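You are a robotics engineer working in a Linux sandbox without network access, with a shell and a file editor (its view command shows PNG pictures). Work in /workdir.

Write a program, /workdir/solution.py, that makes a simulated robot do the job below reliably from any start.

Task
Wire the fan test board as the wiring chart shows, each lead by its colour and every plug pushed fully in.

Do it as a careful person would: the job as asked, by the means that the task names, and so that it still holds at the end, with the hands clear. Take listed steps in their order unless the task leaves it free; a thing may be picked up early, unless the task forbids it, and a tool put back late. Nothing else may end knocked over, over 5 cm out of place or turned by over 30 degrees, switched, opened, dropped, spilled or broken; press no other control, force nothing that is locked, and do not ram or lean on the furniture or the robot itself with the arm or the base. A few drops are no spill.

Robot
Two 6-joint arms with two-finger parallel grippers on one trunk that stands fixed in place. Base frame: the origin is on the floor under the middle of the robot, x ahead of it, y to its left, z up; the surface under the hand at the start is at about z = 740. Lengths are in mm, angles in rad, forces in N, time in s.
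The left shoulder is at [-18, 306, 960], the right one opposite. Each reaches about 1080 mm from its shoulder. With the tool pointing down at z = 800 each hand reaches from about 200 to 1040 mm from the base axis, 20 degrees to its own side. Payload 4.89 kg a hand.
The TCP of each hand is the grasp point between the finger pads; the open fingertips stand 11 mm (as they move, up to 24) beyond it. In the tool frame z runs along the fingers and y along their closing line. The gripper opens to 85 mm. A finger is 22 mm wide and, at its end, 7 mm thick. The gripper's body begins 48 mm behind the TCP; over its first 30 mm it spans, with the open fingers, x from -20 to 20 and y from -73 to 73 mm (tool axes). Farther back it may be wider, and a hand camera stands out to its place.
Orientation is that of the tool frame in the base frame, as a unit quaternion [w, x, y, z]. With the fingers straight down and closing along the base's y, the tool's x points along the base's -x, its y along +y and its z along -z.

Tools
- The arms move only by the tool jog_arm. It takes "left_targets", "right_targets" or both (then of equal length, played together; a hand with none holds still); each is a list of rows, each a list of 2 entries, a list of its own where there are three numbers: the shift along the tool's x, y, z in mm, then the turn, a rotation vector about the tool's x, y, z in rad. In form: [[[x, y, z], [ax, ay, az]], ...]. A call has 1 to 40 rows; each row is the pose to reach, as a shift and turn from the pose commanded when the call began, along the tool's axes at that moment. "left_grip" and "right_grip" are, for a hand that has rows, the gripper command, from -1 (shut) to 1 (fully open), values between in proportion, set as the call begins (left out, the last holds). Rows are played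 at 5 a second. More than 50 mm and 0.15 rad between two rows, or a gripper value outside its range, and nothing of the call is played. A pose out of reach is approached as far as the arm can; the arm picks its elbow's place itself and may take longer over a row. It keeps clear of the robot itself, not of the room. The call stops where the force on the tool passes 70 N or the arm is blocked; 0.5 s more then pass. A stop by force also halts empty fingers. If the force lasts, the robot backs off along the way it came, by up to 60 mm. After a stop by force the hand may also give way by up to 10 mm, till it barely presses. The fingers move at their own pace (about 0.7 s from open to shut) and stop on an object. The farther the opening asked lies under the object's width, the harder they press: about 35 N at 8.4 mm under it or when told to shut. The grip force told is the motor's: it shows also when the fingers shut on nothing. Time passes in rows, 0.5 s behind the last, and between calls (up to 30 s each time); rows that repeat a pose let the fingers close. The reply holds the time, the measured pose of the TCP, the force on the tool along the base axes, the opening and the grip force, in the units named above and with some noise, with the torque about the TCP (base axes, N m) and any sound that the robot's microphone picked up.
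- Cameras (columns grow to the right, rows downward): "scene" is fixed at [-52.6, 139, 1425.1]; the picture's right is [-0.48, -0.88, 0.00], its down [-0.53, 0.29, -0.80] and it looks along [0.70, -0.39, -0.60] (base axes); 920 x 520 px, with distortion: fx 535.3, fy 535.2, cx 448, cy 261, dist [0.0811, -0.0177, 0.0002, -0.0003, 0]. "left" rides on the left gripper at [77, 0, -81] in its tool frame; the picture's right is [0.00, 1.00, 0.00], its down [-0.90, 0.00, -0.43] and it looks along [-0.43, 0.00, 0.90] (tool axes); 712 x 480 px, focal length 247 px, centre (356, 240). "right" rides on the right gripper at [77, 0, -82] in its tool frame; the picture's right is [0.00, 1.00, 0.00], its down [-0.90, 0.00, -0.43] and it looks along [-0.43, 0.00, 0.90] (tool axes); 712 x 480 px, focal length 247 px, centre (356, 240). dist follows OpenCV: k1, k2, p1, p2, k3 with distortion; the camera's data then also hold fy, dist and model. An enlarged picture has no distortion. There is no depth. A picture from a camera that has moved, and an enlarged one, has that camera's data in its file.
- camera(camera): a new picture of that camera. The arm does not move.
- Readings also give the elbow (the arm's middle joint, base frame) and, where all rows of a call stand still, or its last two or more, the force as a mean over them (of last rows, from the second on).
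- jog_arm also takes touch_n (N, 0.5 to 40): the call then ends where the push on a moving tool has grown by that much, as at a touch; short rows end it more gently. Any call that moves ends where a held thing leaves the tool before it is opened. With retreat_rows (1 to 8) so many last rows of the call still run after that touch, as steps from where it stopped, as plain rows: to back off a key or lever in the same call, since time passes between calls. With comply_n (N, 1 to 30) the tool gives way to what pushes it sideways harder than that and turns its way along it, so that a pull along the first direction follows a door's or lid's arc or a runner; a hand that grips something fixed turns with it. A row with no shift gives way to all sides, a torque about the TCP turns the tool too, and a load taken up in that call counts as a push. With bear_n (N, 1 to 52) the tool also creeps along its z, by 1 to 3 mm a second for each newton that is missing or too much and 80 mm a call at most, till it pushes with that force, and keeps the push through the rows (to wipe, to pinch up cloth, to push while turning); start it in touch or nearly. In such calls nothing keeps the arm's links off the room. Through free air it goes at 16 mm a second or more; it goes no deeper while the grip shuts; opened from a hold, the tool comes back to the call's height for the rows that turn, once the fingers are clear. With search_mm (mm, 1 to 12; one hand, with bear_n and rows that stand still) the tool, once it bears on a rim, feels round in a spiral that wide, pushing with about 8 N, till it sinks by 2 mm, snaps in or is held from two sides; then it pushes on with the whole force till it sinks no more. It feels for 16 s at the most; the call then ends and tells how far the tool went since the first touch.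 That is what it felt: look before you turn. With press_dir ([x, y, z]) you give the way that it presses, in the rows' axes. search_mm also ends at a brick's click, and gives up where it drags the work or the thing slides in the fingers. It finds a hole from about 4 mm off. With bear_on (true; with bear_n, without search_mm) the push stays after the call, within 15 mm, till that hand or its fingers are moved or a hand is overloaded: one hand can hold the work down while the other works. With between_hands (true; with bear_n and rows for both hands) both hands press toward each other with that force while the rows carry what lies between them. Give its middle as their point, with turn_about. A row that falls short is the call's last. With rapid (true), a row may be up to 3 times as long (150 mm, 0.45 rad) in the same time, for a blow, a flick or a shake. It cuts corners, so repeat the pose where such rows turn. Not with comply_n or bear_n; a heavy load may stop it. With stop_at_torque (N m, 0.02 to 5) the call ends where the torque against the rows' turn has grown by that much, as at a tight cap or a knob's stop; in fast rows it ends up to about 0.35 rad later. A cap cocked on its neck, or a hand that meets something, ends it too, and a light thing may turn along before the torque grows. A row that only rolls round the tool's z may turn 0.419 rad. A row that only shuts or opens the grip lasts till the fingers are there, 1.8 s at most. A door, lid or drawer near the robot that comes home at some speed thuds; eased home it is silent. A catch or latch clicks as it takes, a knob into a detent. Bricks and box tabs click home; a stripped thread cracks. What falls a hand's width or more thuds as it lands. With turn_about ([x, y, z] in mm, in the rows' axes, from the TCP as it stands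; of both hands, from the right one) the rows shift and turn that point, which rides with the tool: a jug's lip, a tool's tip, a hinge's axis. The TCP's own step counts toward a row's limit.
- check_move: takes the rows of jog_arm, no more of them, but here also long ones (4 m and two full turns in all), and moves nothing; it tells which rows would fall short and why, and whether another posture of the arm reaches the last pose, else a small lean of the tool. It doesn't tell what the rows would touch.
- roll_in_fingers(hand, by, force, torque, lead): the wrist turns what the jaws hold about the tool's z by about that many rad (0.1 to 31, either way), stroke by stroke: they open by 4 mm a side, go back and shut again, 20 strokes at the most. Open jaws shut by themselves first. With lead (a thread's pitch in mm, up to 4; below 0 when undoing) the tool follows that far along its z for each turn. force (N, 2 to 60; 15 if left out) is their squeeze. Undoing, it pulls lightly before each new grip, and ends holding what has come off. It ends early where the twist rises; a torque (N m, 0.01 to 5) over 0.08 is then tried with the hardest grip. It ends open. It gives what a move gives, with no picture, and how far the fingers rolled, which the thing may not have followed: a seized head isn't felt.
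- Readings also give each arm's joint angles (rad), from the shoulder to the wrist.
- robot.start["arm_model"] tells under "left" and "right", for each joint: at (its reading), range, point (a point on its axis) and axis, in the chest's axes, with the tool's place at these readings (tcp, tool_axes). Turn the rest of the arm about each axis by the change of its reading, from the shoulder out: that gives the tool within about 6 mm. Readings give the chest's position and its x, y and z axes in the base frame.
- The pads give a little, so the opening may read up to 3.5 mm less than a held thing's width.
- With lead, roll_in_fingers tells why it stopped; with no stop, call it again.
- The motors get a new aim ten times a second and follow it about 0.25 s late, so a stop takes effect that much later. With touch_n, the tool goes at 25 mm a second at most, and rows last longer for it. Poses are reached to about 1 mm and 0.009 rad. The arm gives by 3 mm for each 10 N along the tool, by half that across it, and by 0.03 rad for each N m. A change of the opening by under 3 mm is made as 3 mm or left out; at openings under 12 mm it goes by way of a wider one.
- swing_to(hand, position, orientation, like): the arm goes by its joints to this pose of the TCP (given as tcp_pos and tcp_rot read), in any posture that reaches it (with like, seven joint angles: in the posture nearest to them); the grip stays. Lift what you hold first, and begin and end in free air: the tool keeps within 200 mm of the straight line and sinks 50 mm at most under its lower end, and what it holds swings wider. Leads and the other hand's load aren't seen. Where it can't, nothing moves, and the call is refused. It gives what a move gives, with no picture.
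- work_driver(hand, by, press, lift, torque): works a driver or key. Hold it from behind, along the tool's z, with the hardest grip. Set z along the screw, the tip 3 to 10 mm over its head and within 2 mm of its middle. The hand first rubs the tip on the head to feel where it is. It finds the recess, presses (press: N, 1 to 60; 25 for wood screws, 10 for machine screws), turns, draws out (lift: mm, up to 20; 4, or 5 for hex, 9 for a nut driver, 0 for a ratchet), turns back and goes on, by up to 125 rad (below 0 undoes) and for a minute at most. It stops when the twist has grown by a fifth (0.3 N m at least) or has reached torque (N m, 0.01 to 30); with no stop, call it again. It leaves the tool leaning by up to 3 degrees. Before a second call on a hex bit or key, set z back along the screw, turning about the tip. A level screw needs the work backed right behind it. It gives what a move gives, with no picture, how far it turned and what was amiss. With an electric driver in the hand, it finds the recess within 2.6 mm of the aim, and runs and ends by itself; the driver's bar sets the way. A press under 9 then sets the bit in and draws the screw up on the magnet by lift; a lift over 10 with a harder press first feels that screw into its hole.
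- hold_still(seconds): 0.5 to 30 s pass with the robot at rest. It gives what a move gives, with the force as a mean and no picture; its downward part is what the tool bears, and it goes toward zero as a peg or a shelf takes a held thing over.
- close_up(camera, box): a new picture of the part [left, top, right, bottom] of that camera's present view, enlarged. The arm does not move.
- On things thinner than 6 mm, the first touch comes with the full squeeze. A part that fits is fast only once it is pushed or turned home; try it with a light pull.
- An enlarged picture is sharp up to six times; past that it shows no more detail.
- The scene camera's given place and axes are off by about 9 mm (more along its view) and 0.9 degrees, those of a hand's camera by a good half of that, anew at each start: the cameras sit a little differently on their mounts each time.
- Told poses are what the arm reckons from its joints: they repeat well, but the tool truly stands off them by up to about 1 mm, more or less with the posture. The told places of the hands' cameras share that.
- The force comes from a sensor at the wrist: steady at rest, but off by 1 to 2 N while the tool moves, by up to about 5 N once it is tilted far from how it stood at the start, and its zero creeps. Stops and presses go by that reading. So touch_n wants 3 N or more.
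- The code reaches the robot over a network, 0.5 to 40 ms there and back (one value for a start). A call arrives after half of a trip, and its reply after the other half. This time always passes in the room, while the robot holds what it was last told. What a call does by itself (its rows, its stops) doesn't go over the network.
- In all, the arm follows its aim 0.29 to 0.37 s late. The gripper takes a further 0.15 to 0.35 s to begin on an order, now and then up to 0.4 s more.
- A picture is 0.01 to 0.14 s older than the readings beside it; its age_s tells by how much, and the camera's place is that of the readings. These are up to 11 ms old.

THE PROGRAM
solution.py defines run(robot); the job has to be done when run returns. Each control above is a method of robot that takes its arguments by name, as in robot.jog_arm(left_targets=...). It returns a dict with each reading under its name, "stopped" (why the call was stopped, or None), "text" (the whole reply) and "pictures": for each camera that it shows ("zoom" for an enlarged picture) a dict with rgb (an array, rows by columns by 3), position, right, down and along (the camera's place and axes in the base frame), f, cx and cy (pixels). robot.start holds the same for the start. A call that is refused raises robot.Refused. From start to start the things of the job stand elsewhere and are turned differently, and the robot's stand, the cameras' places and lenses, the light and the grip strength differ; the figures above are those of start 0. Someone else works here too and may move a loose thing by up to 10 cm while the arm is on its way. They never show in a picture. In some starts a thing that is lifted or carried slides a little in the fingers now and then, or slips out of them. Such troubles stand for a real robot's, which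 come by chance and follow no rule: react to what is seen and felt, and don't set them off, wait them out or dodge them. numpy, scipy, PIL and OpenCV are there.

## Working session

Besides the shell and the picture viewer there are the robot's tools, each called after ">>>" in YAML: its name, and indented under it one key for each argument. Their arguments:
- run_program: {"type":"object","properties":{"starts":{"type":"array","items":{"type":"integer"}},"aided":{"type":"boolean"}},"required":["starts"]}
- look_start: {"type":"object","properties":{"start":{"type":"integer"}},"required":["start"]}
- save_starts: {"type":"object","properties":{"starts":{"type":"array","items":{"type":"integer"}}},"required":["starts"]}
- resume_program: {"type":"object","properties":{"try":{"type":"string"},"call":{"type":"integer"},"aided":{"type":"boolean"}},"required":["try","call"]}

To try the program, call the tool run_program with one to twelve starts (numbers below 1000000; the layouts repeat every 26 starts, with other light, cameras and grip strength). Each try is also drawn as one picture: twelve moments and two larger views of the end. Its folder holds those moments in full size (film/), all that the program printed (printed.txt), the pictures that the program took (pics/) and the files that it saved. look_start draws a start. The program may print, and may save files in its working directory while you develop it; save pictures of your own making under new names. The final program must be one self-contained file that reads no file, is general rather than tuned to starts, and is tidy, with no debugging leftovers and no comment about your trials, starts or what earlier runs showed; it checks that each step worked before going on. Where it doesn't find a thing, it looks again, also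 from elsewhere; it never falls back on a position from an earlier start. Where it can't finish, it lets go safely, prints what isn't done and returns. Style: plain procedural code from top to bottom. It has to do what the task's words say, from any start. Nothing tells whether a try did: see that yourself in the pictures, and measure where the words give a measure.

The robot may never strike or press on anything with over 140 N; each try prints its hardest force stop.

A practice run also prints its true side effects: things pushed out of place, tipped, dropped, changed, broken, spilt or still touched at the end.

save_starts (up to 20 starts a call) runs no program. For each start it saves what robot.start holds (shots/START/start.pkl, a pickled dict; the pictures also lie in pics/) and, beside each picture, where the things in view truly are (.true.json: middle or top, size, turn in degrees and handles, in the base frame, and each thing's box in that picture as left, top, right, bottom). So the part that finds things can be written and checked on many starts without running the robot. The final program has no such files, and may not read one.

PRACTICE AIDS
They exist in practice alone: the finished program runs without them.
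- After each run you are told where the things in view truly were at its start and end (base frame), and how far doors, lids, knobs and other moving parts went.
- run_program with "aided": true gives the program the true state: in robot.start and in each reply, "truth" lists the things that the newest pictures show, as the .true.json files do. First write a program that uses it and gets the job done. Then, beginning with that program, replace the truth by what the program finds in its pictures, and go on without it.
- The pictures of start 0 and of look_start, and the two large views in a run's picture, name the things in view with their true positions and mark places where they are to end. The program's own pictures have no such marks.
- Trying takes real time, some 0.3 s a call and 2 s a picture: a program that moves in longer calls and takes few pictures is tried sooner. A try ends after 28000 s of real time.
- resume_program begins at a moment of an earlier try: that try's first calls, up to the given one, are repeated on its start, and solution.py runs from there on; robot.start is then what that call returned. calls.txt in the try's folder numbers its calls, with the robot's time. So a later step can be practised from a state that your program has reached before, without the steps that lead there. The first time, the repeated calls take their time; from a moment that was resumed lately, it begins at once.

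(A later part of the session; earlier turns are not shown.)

View /workdir/v/w.png

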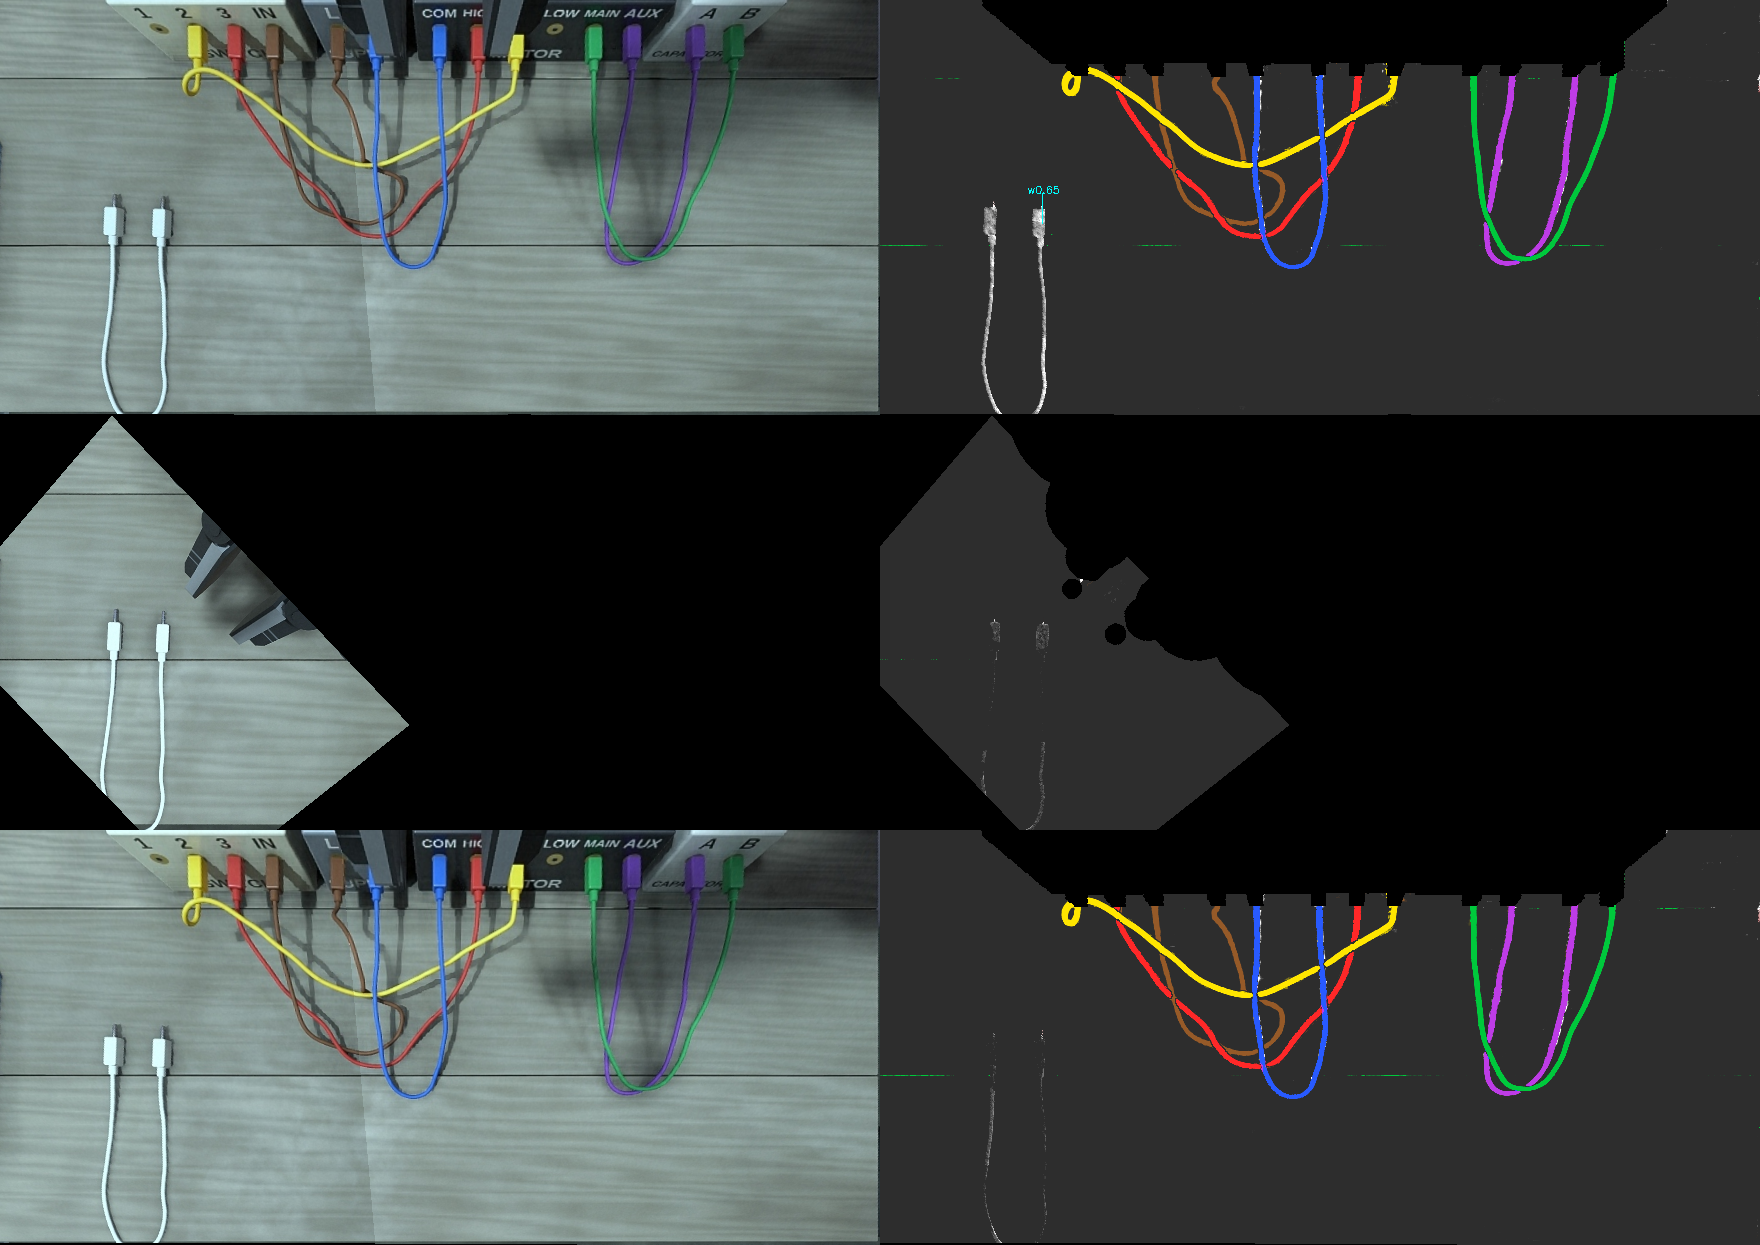

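```bash
cd /workdir && wc -l src/* && cat src/a_head.py && cat src/d_see.py
```

```text
  122 src/a_head.py
  258 src/b_arm.py
  240 src/c_cam.py
  260 src/d_see.py
  521 src/e_act.py
  141 src/f_run.py
   74 src/z_dbg.py
 1616 total
"""Wire the fan test board: seven coloured leads, fourteen banana plugs.

Lengths are in mm, angles in rad. Most of the work is done in the board's frame: its origin
lies on the bench under the socket SWITCH 1, u runs along the row of sockets, d into the
boxes and z up. A heading of 0 points at the board.
"""
from itertools import combinations, permutations, product
from types import SimpleNamespace

import cv2
import numpy as np
from scipy.optimize import least_squares
from scipy.spatial.transform import Rotation

# The wiring chart, and each socket's place along the row.
CHART = {
    "brown": ("SUPPLY L", "SWITCH IN"),
    "blue": ("SUPPLY N", "MOTOR COM"),
    "white": ("SWITCH 1", "MOTOR LOW"),
    "yellow": ("SWITCH 2", "MOTOR MED"),
    "red": ("SWITCH 3", "MOTOR HIGH"),
    "green": ("MOTOR MAIN", "CAPACITOR B"),
    "purple": ("MOTOR AUX", "CAPACITOR A"),
}
SOCKETS = {
    "SWITCH 1": 0, "SWITCH 2": 34, "SWITCH 3": 68, "SWITCH IN": 102,
    "SUPPLY L": 158, "SUPPLY N": 192,
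    "MOTOR COM": 248, "MOTOR HIGH": 282, "MOTOR MED": 316,
    "MOTOR LOW": 350, "MOTOR MAIN": 384, "MOTOR AUX": 418,
    "CAPACITOR A": 474, "CAPACITOR B": 508,
}
SOCKET_Z = 52.0
ROW = np.array([[u, 0.0, SOCKET_Z] for u in SOCKETS.values()])
BENCH_Z = 740.0
BENCH_U = (-190, 690)
BENCH_D = (-355, 150)
LID_Z = 82.0

# What the arms keep clear of, as boxes (u from, to, d from, to, z from, to).
OBSTACLES = np.array([
    [-24, 530, 0, 85, 0, LID_Z],        # the four housings
    [15, 190, 12, 60, 0, 105],          # knob and button
    [295, 420, 2, 68, 0, 150],          # motor
    [468, 514, 20, 50, 0, 118],         # capacitor
    [0, 505, 125, 330, 0, 130],         # the leaning chart, in three steps
    [0, 505, 160, 330, 0, 260],
    [0, 505, 195, 330, 0, 390],
    [-3000, 3000, 325, 900, -800, 3000],  # wall
    [-900, -195, -340, 120, 0, 60],     # other people's things on the bench
], float)

# A plug, measured along its axis from the middle of its square body.
PLUG_WIDTH = 12.0
BODY_HALF = 14.0
PIN_LENGTH = 14.0
PIN_TIP = BODY_HALF + PIN_LENGTH
SLEEVE_END = -23.0
CORD_LENGTH = 385.0

# Tints are log(red / green) + i log(green / blue), less the bench's; hues are angles round white.
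WHITE_TINT = -0.07 - 0.1j
HUES = {"red": 5, "brown": 38, "yellow": 82, "green": 148, "blue": 226, "purple": 305}

# The hand: how far its nearly shut fingers reach past the TCP, and their size.
FINGER_REACH = 23.8
FINGER_HALF_WIDTH = 11.0
FINGER_THICKNESS = 7.0
FULL_OPENING = 85.0
PICTURE_SIZE = (712, 480)
HANDS = ("right", "left")

ROUNDS = 2
ATTEMPTS = 10       # moves for one lead in one round
INNER_D = -320      # no cord is taken farther out than this, lest it slide off the bench
CARRY_Z = 88.0      # a carried plug passes over the seated ones
PIN_GAP = 8.0       # between the pin and the board, before the push
TILTS = (0.35, 0.22, 0.5)               # of the fingers on a plug, toward its pin
ROLLS = (0, 0.15, -0.15, 0.3, -0.3)     # a plug may go in rolled, for the sake of reach
LEANS = (0, 0.25, -0.25)                # and it may be picked up with the hand leaning sideways
FLIPS = (0, np.pi)  # the fingers hold the same with the hand turned half round
PULL_LIMIT = 9.0    # N; a cord that pulls harder than this is caught on something
PUSH_LIMIT = 46.0   # N


# ---------------------------------------------------------------- geometry

def wrap(angle):
    return (angle + np.pi) % (2 * np.pi) - np.pi


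def turn(axis, angle):
    return Rotation.from_euler(axis, angle).as_matrix()


def frame(position, rotation):
    pose = np.eye(4)
    pose[:3, :3], pose[:3, 3] = rotation, position
    return pose


def apply(pose, points):
    return np.asarray(points, float) @ pose[:3, :3].T + pose[:3, 3]


def shifted(pose, by):
    return frame(pose[:3, 3] + by, pose[:3, :3])


def forward(heading):
    return np.array([-np.sin(heading), np.cos(heading), 0.0])


def attitude(heading, tilt=0.0, flip=0.0):
    """Fingers down and tilted toward the heading. The camera trails behind, or leads if flipped."""
    down = np.array([[0.0, -1, 0], [-1, 0, 0], [0, 0, -1]])
    return turn("z", heading) @ turn("x", tilt) @ down @ turn("z", flip)


def board_frame(x, y, z, yaw):
    return frame([x, y, z], turn("z", yaw))


# ---------------------------------------------------------------- seeing the leads

def over_bench(layer, usable):
    """How far each value of a layer lies above the bench's value round about."""
    middle = np.median(layer[usable])
    levels = np.clip((layer - middle) * 100 + 128.5, 0, 255)
    blanks = 255 * (np.indices(layer.shape).sum(0) % 2)
    around = cv2.medianBlur(np.where(usable, levels, blanks).astype(np.uint8), 45)
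    return layer - middle - (around - 128.0) / 100


def beyond(value, level, span):
    """A soft step from 0 to 1 as the value passes the level."""
    return np.clip((value - level) / span + 0.5, 0, 1)


def colour_masks(rgb, usable):
    """How surely each pixel shows each lead's colour, judged against the bench's own colour."""
    cast = np.median(rgb[usable] / (rgb[usable].mean(-1, keepdims=True) + 1), axis=0)
    light = np.log(rgb / cast + 10)
    bare = usable & (np.ptp(light, axis=-1) < 0.25)
    bright = beyond(over_bench(light.mean(-1), bare), 0.13, 0.08)
    tint = (over_bench(light[..., 0] - light[..., 1], bare)
            + 1j * over_bench(light[..., 1] - light[..., 2], bare))
    from_white = tint - WHITE_TINT
    nearest = np.abs(wrap(np.angle(from_white)[..., None] - np.radians(list(HUES.values())))).argmin(-1)
    vivid = np.minimum(np.abs(tint), np.abs(from_white))
    chroma = np.ptp(rgb / cast, axis=-1)
    unblurred = beyond(chroma / (cv2.dilate(chroma, np.ones((7, 7))) + 1), 0.36, 0.15)
    masks = {name: (nearest == k) * unblurred * beyond(vivid, 0.25 - 0.13 * bright * (name != "blue"), 0.1)
             for k, name in enumerate(HUES)}
    glare = beyond(over_bench(light.max(-1), bare), 0.13, 0.08) * beyond(np.abs(from_white), 0.07, 0.04)
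    for k, name in enumerate(HUES):
        beside = cv2.dilate(masks[name], cv2.getStructuringElement(cv2.MORPH_ELLIPSE, (11, 11)))
        masks[name] = np.maximum(masks[name], (nearest == k) * glare * beside)
    fringe = cv2.dilate(np.maximum(masks["red"], masks["yellow"]), np.ones((3, 3)))
    masks["brown"] = (nearest <= 1) * beyond(tint.real, 0.11, 0.06) * (1 - fringe)
    masks["white"] = bright * beyond(-tint.imag, 0.04, 0.04) * (1 - np.max(list(masks.values()), 0))
    return {name: (mask * usable).astype(np.float32) for name, mask in masks.items()}


def box_corners(box):
    return np.array([[u, d, z] for u in box[:2] for d in box[2:4] for z in box[4:]], float)


def plug_box(socket):
    """The room that a plug takes up in this socket."""
    u = SOCKETS[socket]
    return [u - 6, u + 6, SLEEVE_END - BODY_HALF, 0, SOCKET_Z - 6, SOCKET_Z + 6]


def hidden(view, tool, boxes, points):
    """Which of these points lie behind the hand or one of the boxes in the picture."""
    cover = np.zeros(view.rgb.shape[:2], np.uint8)
    to_camera = np.linalg.inv(view.pose)
    for box in boxes:
        corners = box_corners(box)
        if apply(to_camera, corners)[:, 2].min() > 20 and box[0] > BENCH_U[0]:
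            cv2.fillConvexPoly(cover, cv2.convexHull(project(view, corners).astype(np.int32)), 1)
    for *centre, radius in hand_spheres()[:-6]:
        centre = apply(tool, centre)
        size = 1.4 * radius * view.f / apply(to_camera, centre)[2]
        cv2.circle(cover, project(view, centre).astype(int).tolist(), int(size), 1, -1)
    return cv2.remap(cover, project(view, points).astype(np.float32), None, cv2.INTER_NEAREST) > 0


def empty_map(u_range, d_range, z):
    """A chart of what lies at this height, one pixel to the mm: rows along d, columns along u."""
    u, d = np.meshgrid(np.arange(*u_range, dtype=float), np.arange(*d_range, dtype=float))
    return SimpleNamespace(
        points=np.stack([u, d, np.full_like(u, z)], -1), corner=np.array([u[0, 0], d[0, 0]]),
        masks={name: np.zeros(u.shape, np.float32) for name in CHART},
        known=np.zeros(u.shape, bool), slant=np.zeros((*u.shape, 2)), plugs={})


def paint(plan, view, tool, boxes):
    """Enter a picture into a map."""
    rgb, seen = sample(view, plan.points)
    usable = seen & ~hidden(view, tool, boxes, plan.points)
    if usable.sum() < 2000:
        return
    for name, mask in colour_masks(rgb, usable).items():
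        plan.masks[name][usable] = mask[usable]
    rays = plan.points[usable] - view.pose[:3, 3]
    plan.slant[usable] = rays[:, :2] / rays[:, 2:]
    plan.known |= usable


def read_map(plan, layer, points):
    """A layer's values at board-frame points of any shape."""
    pixels = (np.asarray(points)[..., :2] - plan.corner).astype(np.float32)
    rows = pixels.reshape(-1, pixels.shape[-2], 2)
    return cv2.remap(layer.astype(np.float32), rows, None, cv2.INTER_LINEAR).reshape(pixels.shape[:-1])


def slant_at(plan, at):
    """How far a point seems to shift in the map for each mm that it lies lower."""
    return np.array([read_map(plan, plan.slant[..., k], [at])[0] for k in (0, 1)])


def any_lead(plan):
    return np.max(list(plan.masks.values()), 0)


def outside_plug(offsets, heading, slant, levels=(-1, -0.5, 0, 0.5, 1)):
    """How far these offsets from a plug's middle lie outside its outline, seen at this slant."""
    ahead = forward(heading)[:2]
    gaps = []
    for middle, half_length, half_width in ((0, BODY_HALF, 6.0), (-18.5, 4.5, 3.5), (-27, 4, 2.0)):
        for level in levels:
            local = offsets + level * half_width * slant
            gaps.append(np.maximum(np.abs(local @ ahead - middle) - half_length,
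                                   np.abs(local @ [ahead[1], -ahead[0]]) - half_width))
    return np.min(gaps, 0)


def fit_plug(plan, colour, near, headings, reach, front=np.inf):
    """The pose of a plug's outline that agrees best with the map, close to a place.

    Other leads may lie across it and count for nothing, as do a white plug's shaded sides.
    """
    evidence = plan.masks[colour] - (1 - any_lead(plan)) * plan.known
    size = 36
    offsets = np.stack(np.meshgrid(*[np.arange(-size, size + 1.0)] * 2), -1)
    window = np.stack(np.meshgrid(*[np.arange(-size - reach, size + reach + 1.0)] * 2), -1)
    patch = read_map(plan, evidence, near + window)
    slant = slant_at(plan, near)
    fits = []
    for heading in headings:
        gap = outside_plug(offsets, heading, slant)
        on_top = outside_plug(offsets, heading, slant, [1]) < 0
        along = offsets @ forward(heading)[:2]
        weights = np.clip(-gap, -1, 1) * (gap < 4) * np.where(along < -15, 1.5, 1)
        weights *= (along > -31) & (along < front)
        weights *= on_top | (gap > 0) | (colour != "white")
        score = cv2.matchTemplate(patch, (weights / np.abs(weights).sum()).astype(np.float32),
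                                  cv2.TM_CCORR)
        for i, j, value in peaks(score, 0.1, 3)[:1]:
            fits.append(SimpleNamespace(at=near + [j - reach, i - reach], heading=wrap(heading),
                                        slant=slant, score=value))
    return max(fits, key=lambda fit: fit.score, default=None)


def trace_cord(plan, colour, at, heading):
    """Places along a cord, 5 mm apart from here on backward, each with the heading back to here."""
    bends = np.linspace(-0.6, 0.6, 13)
    cord, lost = [], 0
    while len(cord) < CORD_LENGTH / 5 - 2 and lost < 5:
        ways = np.array([-forward(heading + bend)[:2] for bend in bends])
        support = read_map(plan, plan.masks[colour], at + ways[:, None] * [[3], [5], [7], [10]]).mean(1)
        best = (np.convolve(support, [0.25, 0.5, 0.25], "same") - 0.2 * np.abs(bends)).argmax()
        at, heading = at + 5 * ways[best], heading + bends[best]
        lost = 0 if support[best] > 0.3 else lost + 1
        cord.append((at, heading))
    return cord[:len(cord) - lost]


def cord_of(plan, colour, plug):
    return trace_cord(plan, colour, plug.at + SLEEVE_END * forward(plug.heading)[:2], plug.heading)


def find_plugs(plan, colour):
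    """The plugs of this colour that lie in a map with their cord behind them, clearest first."""
    fits = []
    for i, j, _ in peaks(cv2.GaussianBlur(plan.masks[colour], (0, 0), 5.5), 0.45, 13)[:8]:
        rough = fit_plug(plan, colour, plan.corner + [j, i], np.radians(np.arange(0, 360, 10)), 9)
        for flip in (0, np.pi) if rough else ():
            fit = fit_plug(plan, colour, rough.at, rough.heading + flip + np.radians(np.arange(-8, 9)), 5)
            if fit and fit.score > 0.63 and len(cord_of(plan, colour, fit)) >= 5:
                fits.append(fit)
                break
    plugs = []
    for fit in sorted(fits, key=lambda fit: -fit.score):
        if all(np.linalg.norm(fit.at - plug.at) > 10 for plug in plugs):
            plugs.append(fit)
    return plugs


def note_plugs(job):
    """Find the loose plugs in the bench's map."""
    for colour in CHART:
        count = len(open_sockets(job, colour))
        job.bench.plugs[colour] = find_plugs(job.bench, colour)[:count] if count else []


def clutter_map(plan, colour, own=None):
    """What a finger must not come down on: other leads, and the pins of all plugs but this one."""
    clutter = np.max([mask for name, mask in plan.masks.items() if name != colour], 0)
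    for plugs in plan.plugs.values():
        for plug in plugs:
            if plug is not own:
                ends = plug.at - plan.corner + np.outer([BODY_HALF, PIN_TIP], forward(plug.heading)[:2])
                cv2.polylines(clutter, [ends.round().astype(np.int32)], False, 1, 4)
    return clutter


def plug_stands_out(plan, colour, socket):
    """How far a plug of this colour stands out of the socket, by its rear end. None if there is none."""
    fit = fit_plug(plan, colour, np.array([SOCKETS[socket], -BODY_HALF - 5]), [0.0], 11, front=-2)
    if fit is None or fit.score < 0.5 or abs(fit.at[0] - SOCKETS[socket]) > 4:
        return None
    return -BODY_HALF - fit.at[1]


def looks_empty(job, socket):
    """Whether this socket's whole ring shows from the front."""
    u = SOCKETS[socket]
    choice = confirmed(job, [option(abs(heading), [viewpoint([u, 0, SOCKET_Z], 230, heading, 0.6)])
                             for heading in (0, 0.4, -0.4, 0.8, -0.8)])
    if choice is None or not travel(job, choice.poses[0], opening=22):
        return False
    view = look(job, [[u - 50, 0, SOCKET_Z], [u + 50, 0, SOCKET_Z]])
    return len(find_rings(view, u - 7, u + 7, 7)) > 0


def in_the_way(job):
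    """The board's parts and the seated plugs, as boxes."""
    return np.array([*OBSTACLES, *map(plug_box, job.seated)], float)


def overlook(job, target, height, headings=(0, 0.8, -0.8, 1.5, -1.5), tilts=(0, -0.3, 0.3)):
    """Bring the camera to this height, as nearly over the target as it can. Returns whether it got there."""
    mount = job.arm.mount
    steps = (0, 40, -40, 90, -90, 150, -150, 230, -230)
    options = []
    for heading, tilt in product(headings, tilts):
        rotation = attitude(heading, tilt)
        for du, dd in product(steps, steps):
            eye = np.array([target[0] + du, target[1] + dd, height])
            x, y, z = (rotation @ mount[:3, :3]).T @ (target - eye)
            if abs(x) < 0.8 * z and -0.65 * z < y < -0.1 * z:
                pose = frame(eye - rotation @ mount[:3, 3], rotation)
                options.append(option(np.hypot(du, dd) / 100 + 0.4 * abs(heading) + abs(tilt), [pose]))
    choice = confirmed(job, options)
    return choice is not None and travel(job, choice.poses[0], opening=22)


def scan(job, plan, u_range, d_range, boxes):
    """Take an enlarged picture of this part of a map and enter it."""
    corners = [[u, d, plan.points[0, 0, 2]] for u in u_range for d in d_range]
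    paint(plan, look(job, corners), tool_pose(job), boxes)


def survey(job):
    """Map the whole bench afresh from high above."""
    overlook(job, np.array([250, -235, 0.0]), 400, [0], [0])
    job.bench = empty_map(BENCH_U, BENCH_D, PLUG_WIDTH / 2)
    for half in ((BENCH_U[0], 270), (230, BENCH_U[1])):
        scan(job, job.bench, half, (BENCH_D[0], 70), in_the_way(job))
    note_plugs(job)


def look_closer(job, at, reach=95):
    """Map a part of the bench again from right above it."""
    overlook(job, np.array([*at, 0.0]), 270)
    scan(job, job.bench, (at[0] - reach, at[0] + reach), (at[1] - reach, at[1] + reach),
         in_the_way(job))
    note_plugs(job)
```

```bash
cd /workdir && cat vw.py ev.py && cat src/z_dbg.py
```

```text
import sys,pickle
from dbg import *
def load(run,n):
    v,tool,boxes,z=pickle.load(open(f'runs/{run}/w{n:03d}.pkl','rb'))
    v=SimpleNamespace(**v); v.rgb=cv2.imread(f'runs/{run}/w{n:03d}.jpg')[...,::-1].copy()
    return v,tool,boxes,z
def show(run,ns,ur=BENCH_U,dr=(-355,60),s=1,plugs=True):
    plan=None
    for n in ns:
        v,tool,boxes,z=load(run,n)
        if plan is None: plan=empty_map(BENCH_U,BENCH_D,z); raw=np.zeros(plan.known.shape+(3,),np.uint8)
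        paint(plan,v,tool,boxes); rgb,seen=sample(v,plan.points); raw[seen]=rgb[seen]
    ps={c:find_plugs(plan,c) for c in CHART} if plugs else {}
    im=draw(plan,ps); raw=raw[::-1]
    sl=(slice(BENCH_D[1]-dr[1],BENCH_D[1]-dr[0]),slice(ur[0]-BENCH_U[0],ur[1]-BENCH_U[0]))
    return cv2.resize(np.hstack([raw[sl],im[sl]]),None,fx=s,fy=s),plan,ps
if __name__=='__main__':
    ims=[]
    for a in sys.argv[1:]:
        run,ns=a.split(':'); ims.append(show(run,[int(n) for n in ns.split(',')])[0])
    cv2.imwrite('v/w.png',np.vstack(ims)[...,::-1])
import sys,glob,re,pickle,importlib
from multiprocessing import Pool
from vw import *
import lib
COL={s:c for c in CHART for s in CHART[c]}
def cases():
    out=[]
    for f in sorted(glob.glob('runs/01[23]_start*/log.txt'))+sorted(glob.glob('runs/01[6-9]_start*/log.txt')):
        run=f.split('/')[1]; seen=None
        for l in open(f):
            m=re.search(r'survey (?:c\d+ w|w \d+ )(\d+)',l)
            if m and not (run=='012_start5' and float(l[:7])>760) and not (run=='012_start10' and float(l[:7])>575) and not (run=='012_start2' and 555<float(l[:7])<618): out.append((run,int(m[1])))
    return out
def one(c):
    run,n=c; plan=empty_map(BENCH_U,BENCH_D,6)
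    for k in (n-1,n):
        v,tool,boxes,z=load(run,k); paint(plan,v,tool,boxes)
    seated=[s for s in SOCKETS if any(abs(b[0]+6-SOCKETS[s])<.1 for b in boxes[len(OBSTACLES):])]
    r={}
    for col in CHART:
        want=sum(s not in seated for s in CHART[col])
        if want: r[col]=(want,[(*p.at,p.heading,p.score) for p in find_plugs(plan,col)])
    return c,r
if __name__=='__main__':
    cs=cases()[::int(sys.argv[2]) if len(sys.argv)>2 else 2]
    with Pool(2) as p: R=p.map(one,cs)
    pickle.dump(R,open(f'v/ev_{sys.argv[1]}.pkl','wb'))
    print(len(cs),'surveys')
    for col in CHART:
        rs=[(c,r[col]) for c,r in R if col in r]
        sc=np.array([p[3] for c,(w,ps) in rs for p in ps[:w]])
        miss=[f'{c[0][2:3]}_{c[0][9:]}:{c[1]}' for c,(w,ps) in rs if len(ps)<w]; extra=[f'{c[0][2:3]}_{c[0][9:]}:{c[1]}' for c,(w,ps) in rs if len(ps)>w]
        print(col,len(sc),'mean %.3f p10 %.2f'%(sc.mean(),np.percentile(sc,10)),'miss',len(miss),miss[:7],'extra',len(extra),extra[:4])


# ======== DEBUG ========
import pickle as _pk, time as _tm, traceback as _tb
_log=open('log.txt','w'); _J={}; _n=[0]; _calls=[0]
def _L(*a):
    j=_J.get('job'); print('%6.1f'%(j.reading['time_s'] if j else 0),*a,file=_log,flush=True)
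_r=lambda x,k=1: np.round(np.asarray(x,float),k).tolist()
def _pl(p): return None if p is None else '(%.0f %.0f h%d s%.2f)'%(*p.at,np.degrees(p.heading),p.score)
def _wrap(name,before=None,after=None):
    f=globals()[name]
    def g(*a,**k):
        if before: before(*a,**k)
        r=f(*a,**k)
        if after: after(r,*a,**k)
        return r
    globals()[name]=g
class _Proxy:
    def __init__(s,robot): s._r=robot; s.start=robot.start; s.Refused=robot.Refused
    def __getattr__(s,n):
        f=getattr(s._r,n)
        def g(**k):
            _calls[0]+=1; r=f(**k)
            if n=='check_move' and 'every row is in reach' not in r['text']: _J['why']=__import__('re').sub(r'(, \d+)+','..',r['text'].replace('\n',' '))[:150]
            return r
        return g
def _mv(r,job,*t,**k):
    _J['job']=job
    if ('touch_n' in k or 'bear_n' in k or not r or k.get('opening')==0):
        T=tool_pose(job); txt=job.reading['text']
        extra=[l for l in txt.split('\n') if not l.startswith(('left_','right_','time_s','chest','right joints','left joints'))]
        _L('   mv','ok' if r else 'STOP',{a:b for a,b in k.items() if a in('touch_n','bear_n','opening')},'at',_r(T[:3,3]),'to',_r(t[-1][:3,3]) if t else '', 'F',_r(tool_force(job)),'op',opening_of(job),' | '.join(extra)[:230])
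_wrap('move',after=_mv)
def _pt(r,plan,view,tool,boxes):
    _n[0]+=1
    cv2.imwrite('w%03d.jpg'%_n[0],view.rgb[...,::-1],[1,97])
    v=SimpleNamespace(**vars(view)); v.rgb=None
    _pk.dump((vars(v),tool,boxes,plan.points[0,0,2]),open('w%03d.pkl'%_n[0],'wb'))
_wrap('paint',after=_pt)
def _sv0(job):
    _pk.dump(({k:v for k,v in vars(job).items() if k not in('robot','reading','bench')},{k:{a:b for a,b in v.items() if a!='rgb'} for k,v in job.robot.start['pictures'].items()}),open('c%04d.pkl'%_calls[0],'wb')); _J['c']=_calls[0]
def _sv1(r,job):
    c=_J.pop('laid',None)
    if c: _L('   landed',[_pl(p) for p in job.bench.plugs[c]])
    _L('survey c%d w%d'%(_J['c'],_n[0]))
_wrap('survey',before=_sv0,after=_sv1)
_wrap('look_closer',after=lambda r,job,at,*a:_L(' closer',_r(at,0),'w',_n[0]))
_wrap('seat_one',before=lambda job,c:_L('SEAT',c,[_pl(p) for p in job.bench.plugs[c]]))
_wrap('calibrate',after=lambda r,job:_L('ARM',job.arm.name,r,_r(job.arm.board[:3,3]),_r(job.arm.camera_fix[:3,3])))
_wrap('looks_empty',after=lambda r,job,s:_L('EMPTY?',s,r))
def _pi(job,col,c):
    R=c.rotation; _L(' plug_in',_pl(c.plug),c.socket,'tilt %.2f roll %.2f'%(np.arcsin(R[1,2]),-np.arctan2(R[0,2],-R[2,2])),'flip' if R[1,0]>0 else '','op',c.opening,*(['lean %.2f'%abs(c.grip[2,1])]*int(abs(c.grip[2,1])>.1)),*(['slide %.0f wd %.0f'%(np.linalg.norm((c.grip-c.landing)[:2,3]),np.linalg.norm(c.withdrawal[:2]))]*int(c.withdrawal[2]<9)),'cost %.2f'%c.cost)
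_wrap('plug_in',before=_pi,after=lambda r,job,col,c:_L(' SEATED' if c.socket in job.seated else ' MOVED' if r else ' FAILED',c.socket))
_wrap('lay_aside',before=lambda job,c,*a:(_J.update(laid=c),_L('ASIDE')))
_wrap('lay_out',before=lambda job,c:(_J.update(laid=c),_L('LAY',c,[_pl(p) for p in job.bench.plugs[c]])))
def _cf(r,job,o):
    if r is None or 'why' in _J: _L('  unconfirmed',len(o),r is not None,_J.pop('why',''))
    if r is not None and hasattr(r,'dbg'): _L('  lay l%d %s to'%(r.dbg[1],r.dbg[0]),_r(r.dbg[2],0),'h%d cost %.2f'%(np.degrees(r.dbg[3]),r.cost))
_wrap('confirmed',after=_cf)
def _hand(job):
    _J['h']=_J.get('h',0)+1
    z=job.robot.close_up(camera=job.arm.name,box=[296,260,416,340]); cv2.imwrite('h%03d.jpg'%_J['h'],z['pictures']['zoom']['rgb'][...,::-1],[1,95])
def _ph0(job): _J['s']=tool_pose(job); _J['pr']=[]; _hand(job)
_wrap('press',after=lambda r,job,by:_J.setdefault('pr',[]).append('%.1f/%d'%(tool_pose(job)[1,3]-_J['s'][1,3]-PIN_GAP,-tool_force(job)[1])) or _J.update(F=tool_force(job)))
_wrap('push_home',before=_ph0,after=lambda r,job:_L('  push',r,'h',_J['h'],' '.join(_J['pr']),'delta',_r(tool_pose(job)[:3,3]-_J['s'][:3,3]-[0,PIN_GAP,0]),'F',_r(_J.get('F',0),0)))
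_wrap('shut',after=lambda r,job:_J.setdefault('pr',[]).append('R%.1f'%r))
_wrap('plug_stands_out',after=lambda r,plan,c,s:_J.setdefault('ins',[]).append(r if r is None else round(float(r),1)))
_wrap('check_row',after=lambda r,job,s:_L('ROW w',_n[0],_J.pop('ins',None)))
_run=run
def run(robot):
    try: _run(_Proxy(robot))
    except Exception:
        _L(_tb.format_exc()); print(_tb.format_exc()[-600:])
    _L('END cpu %.0f'%_tm.process_time())
```

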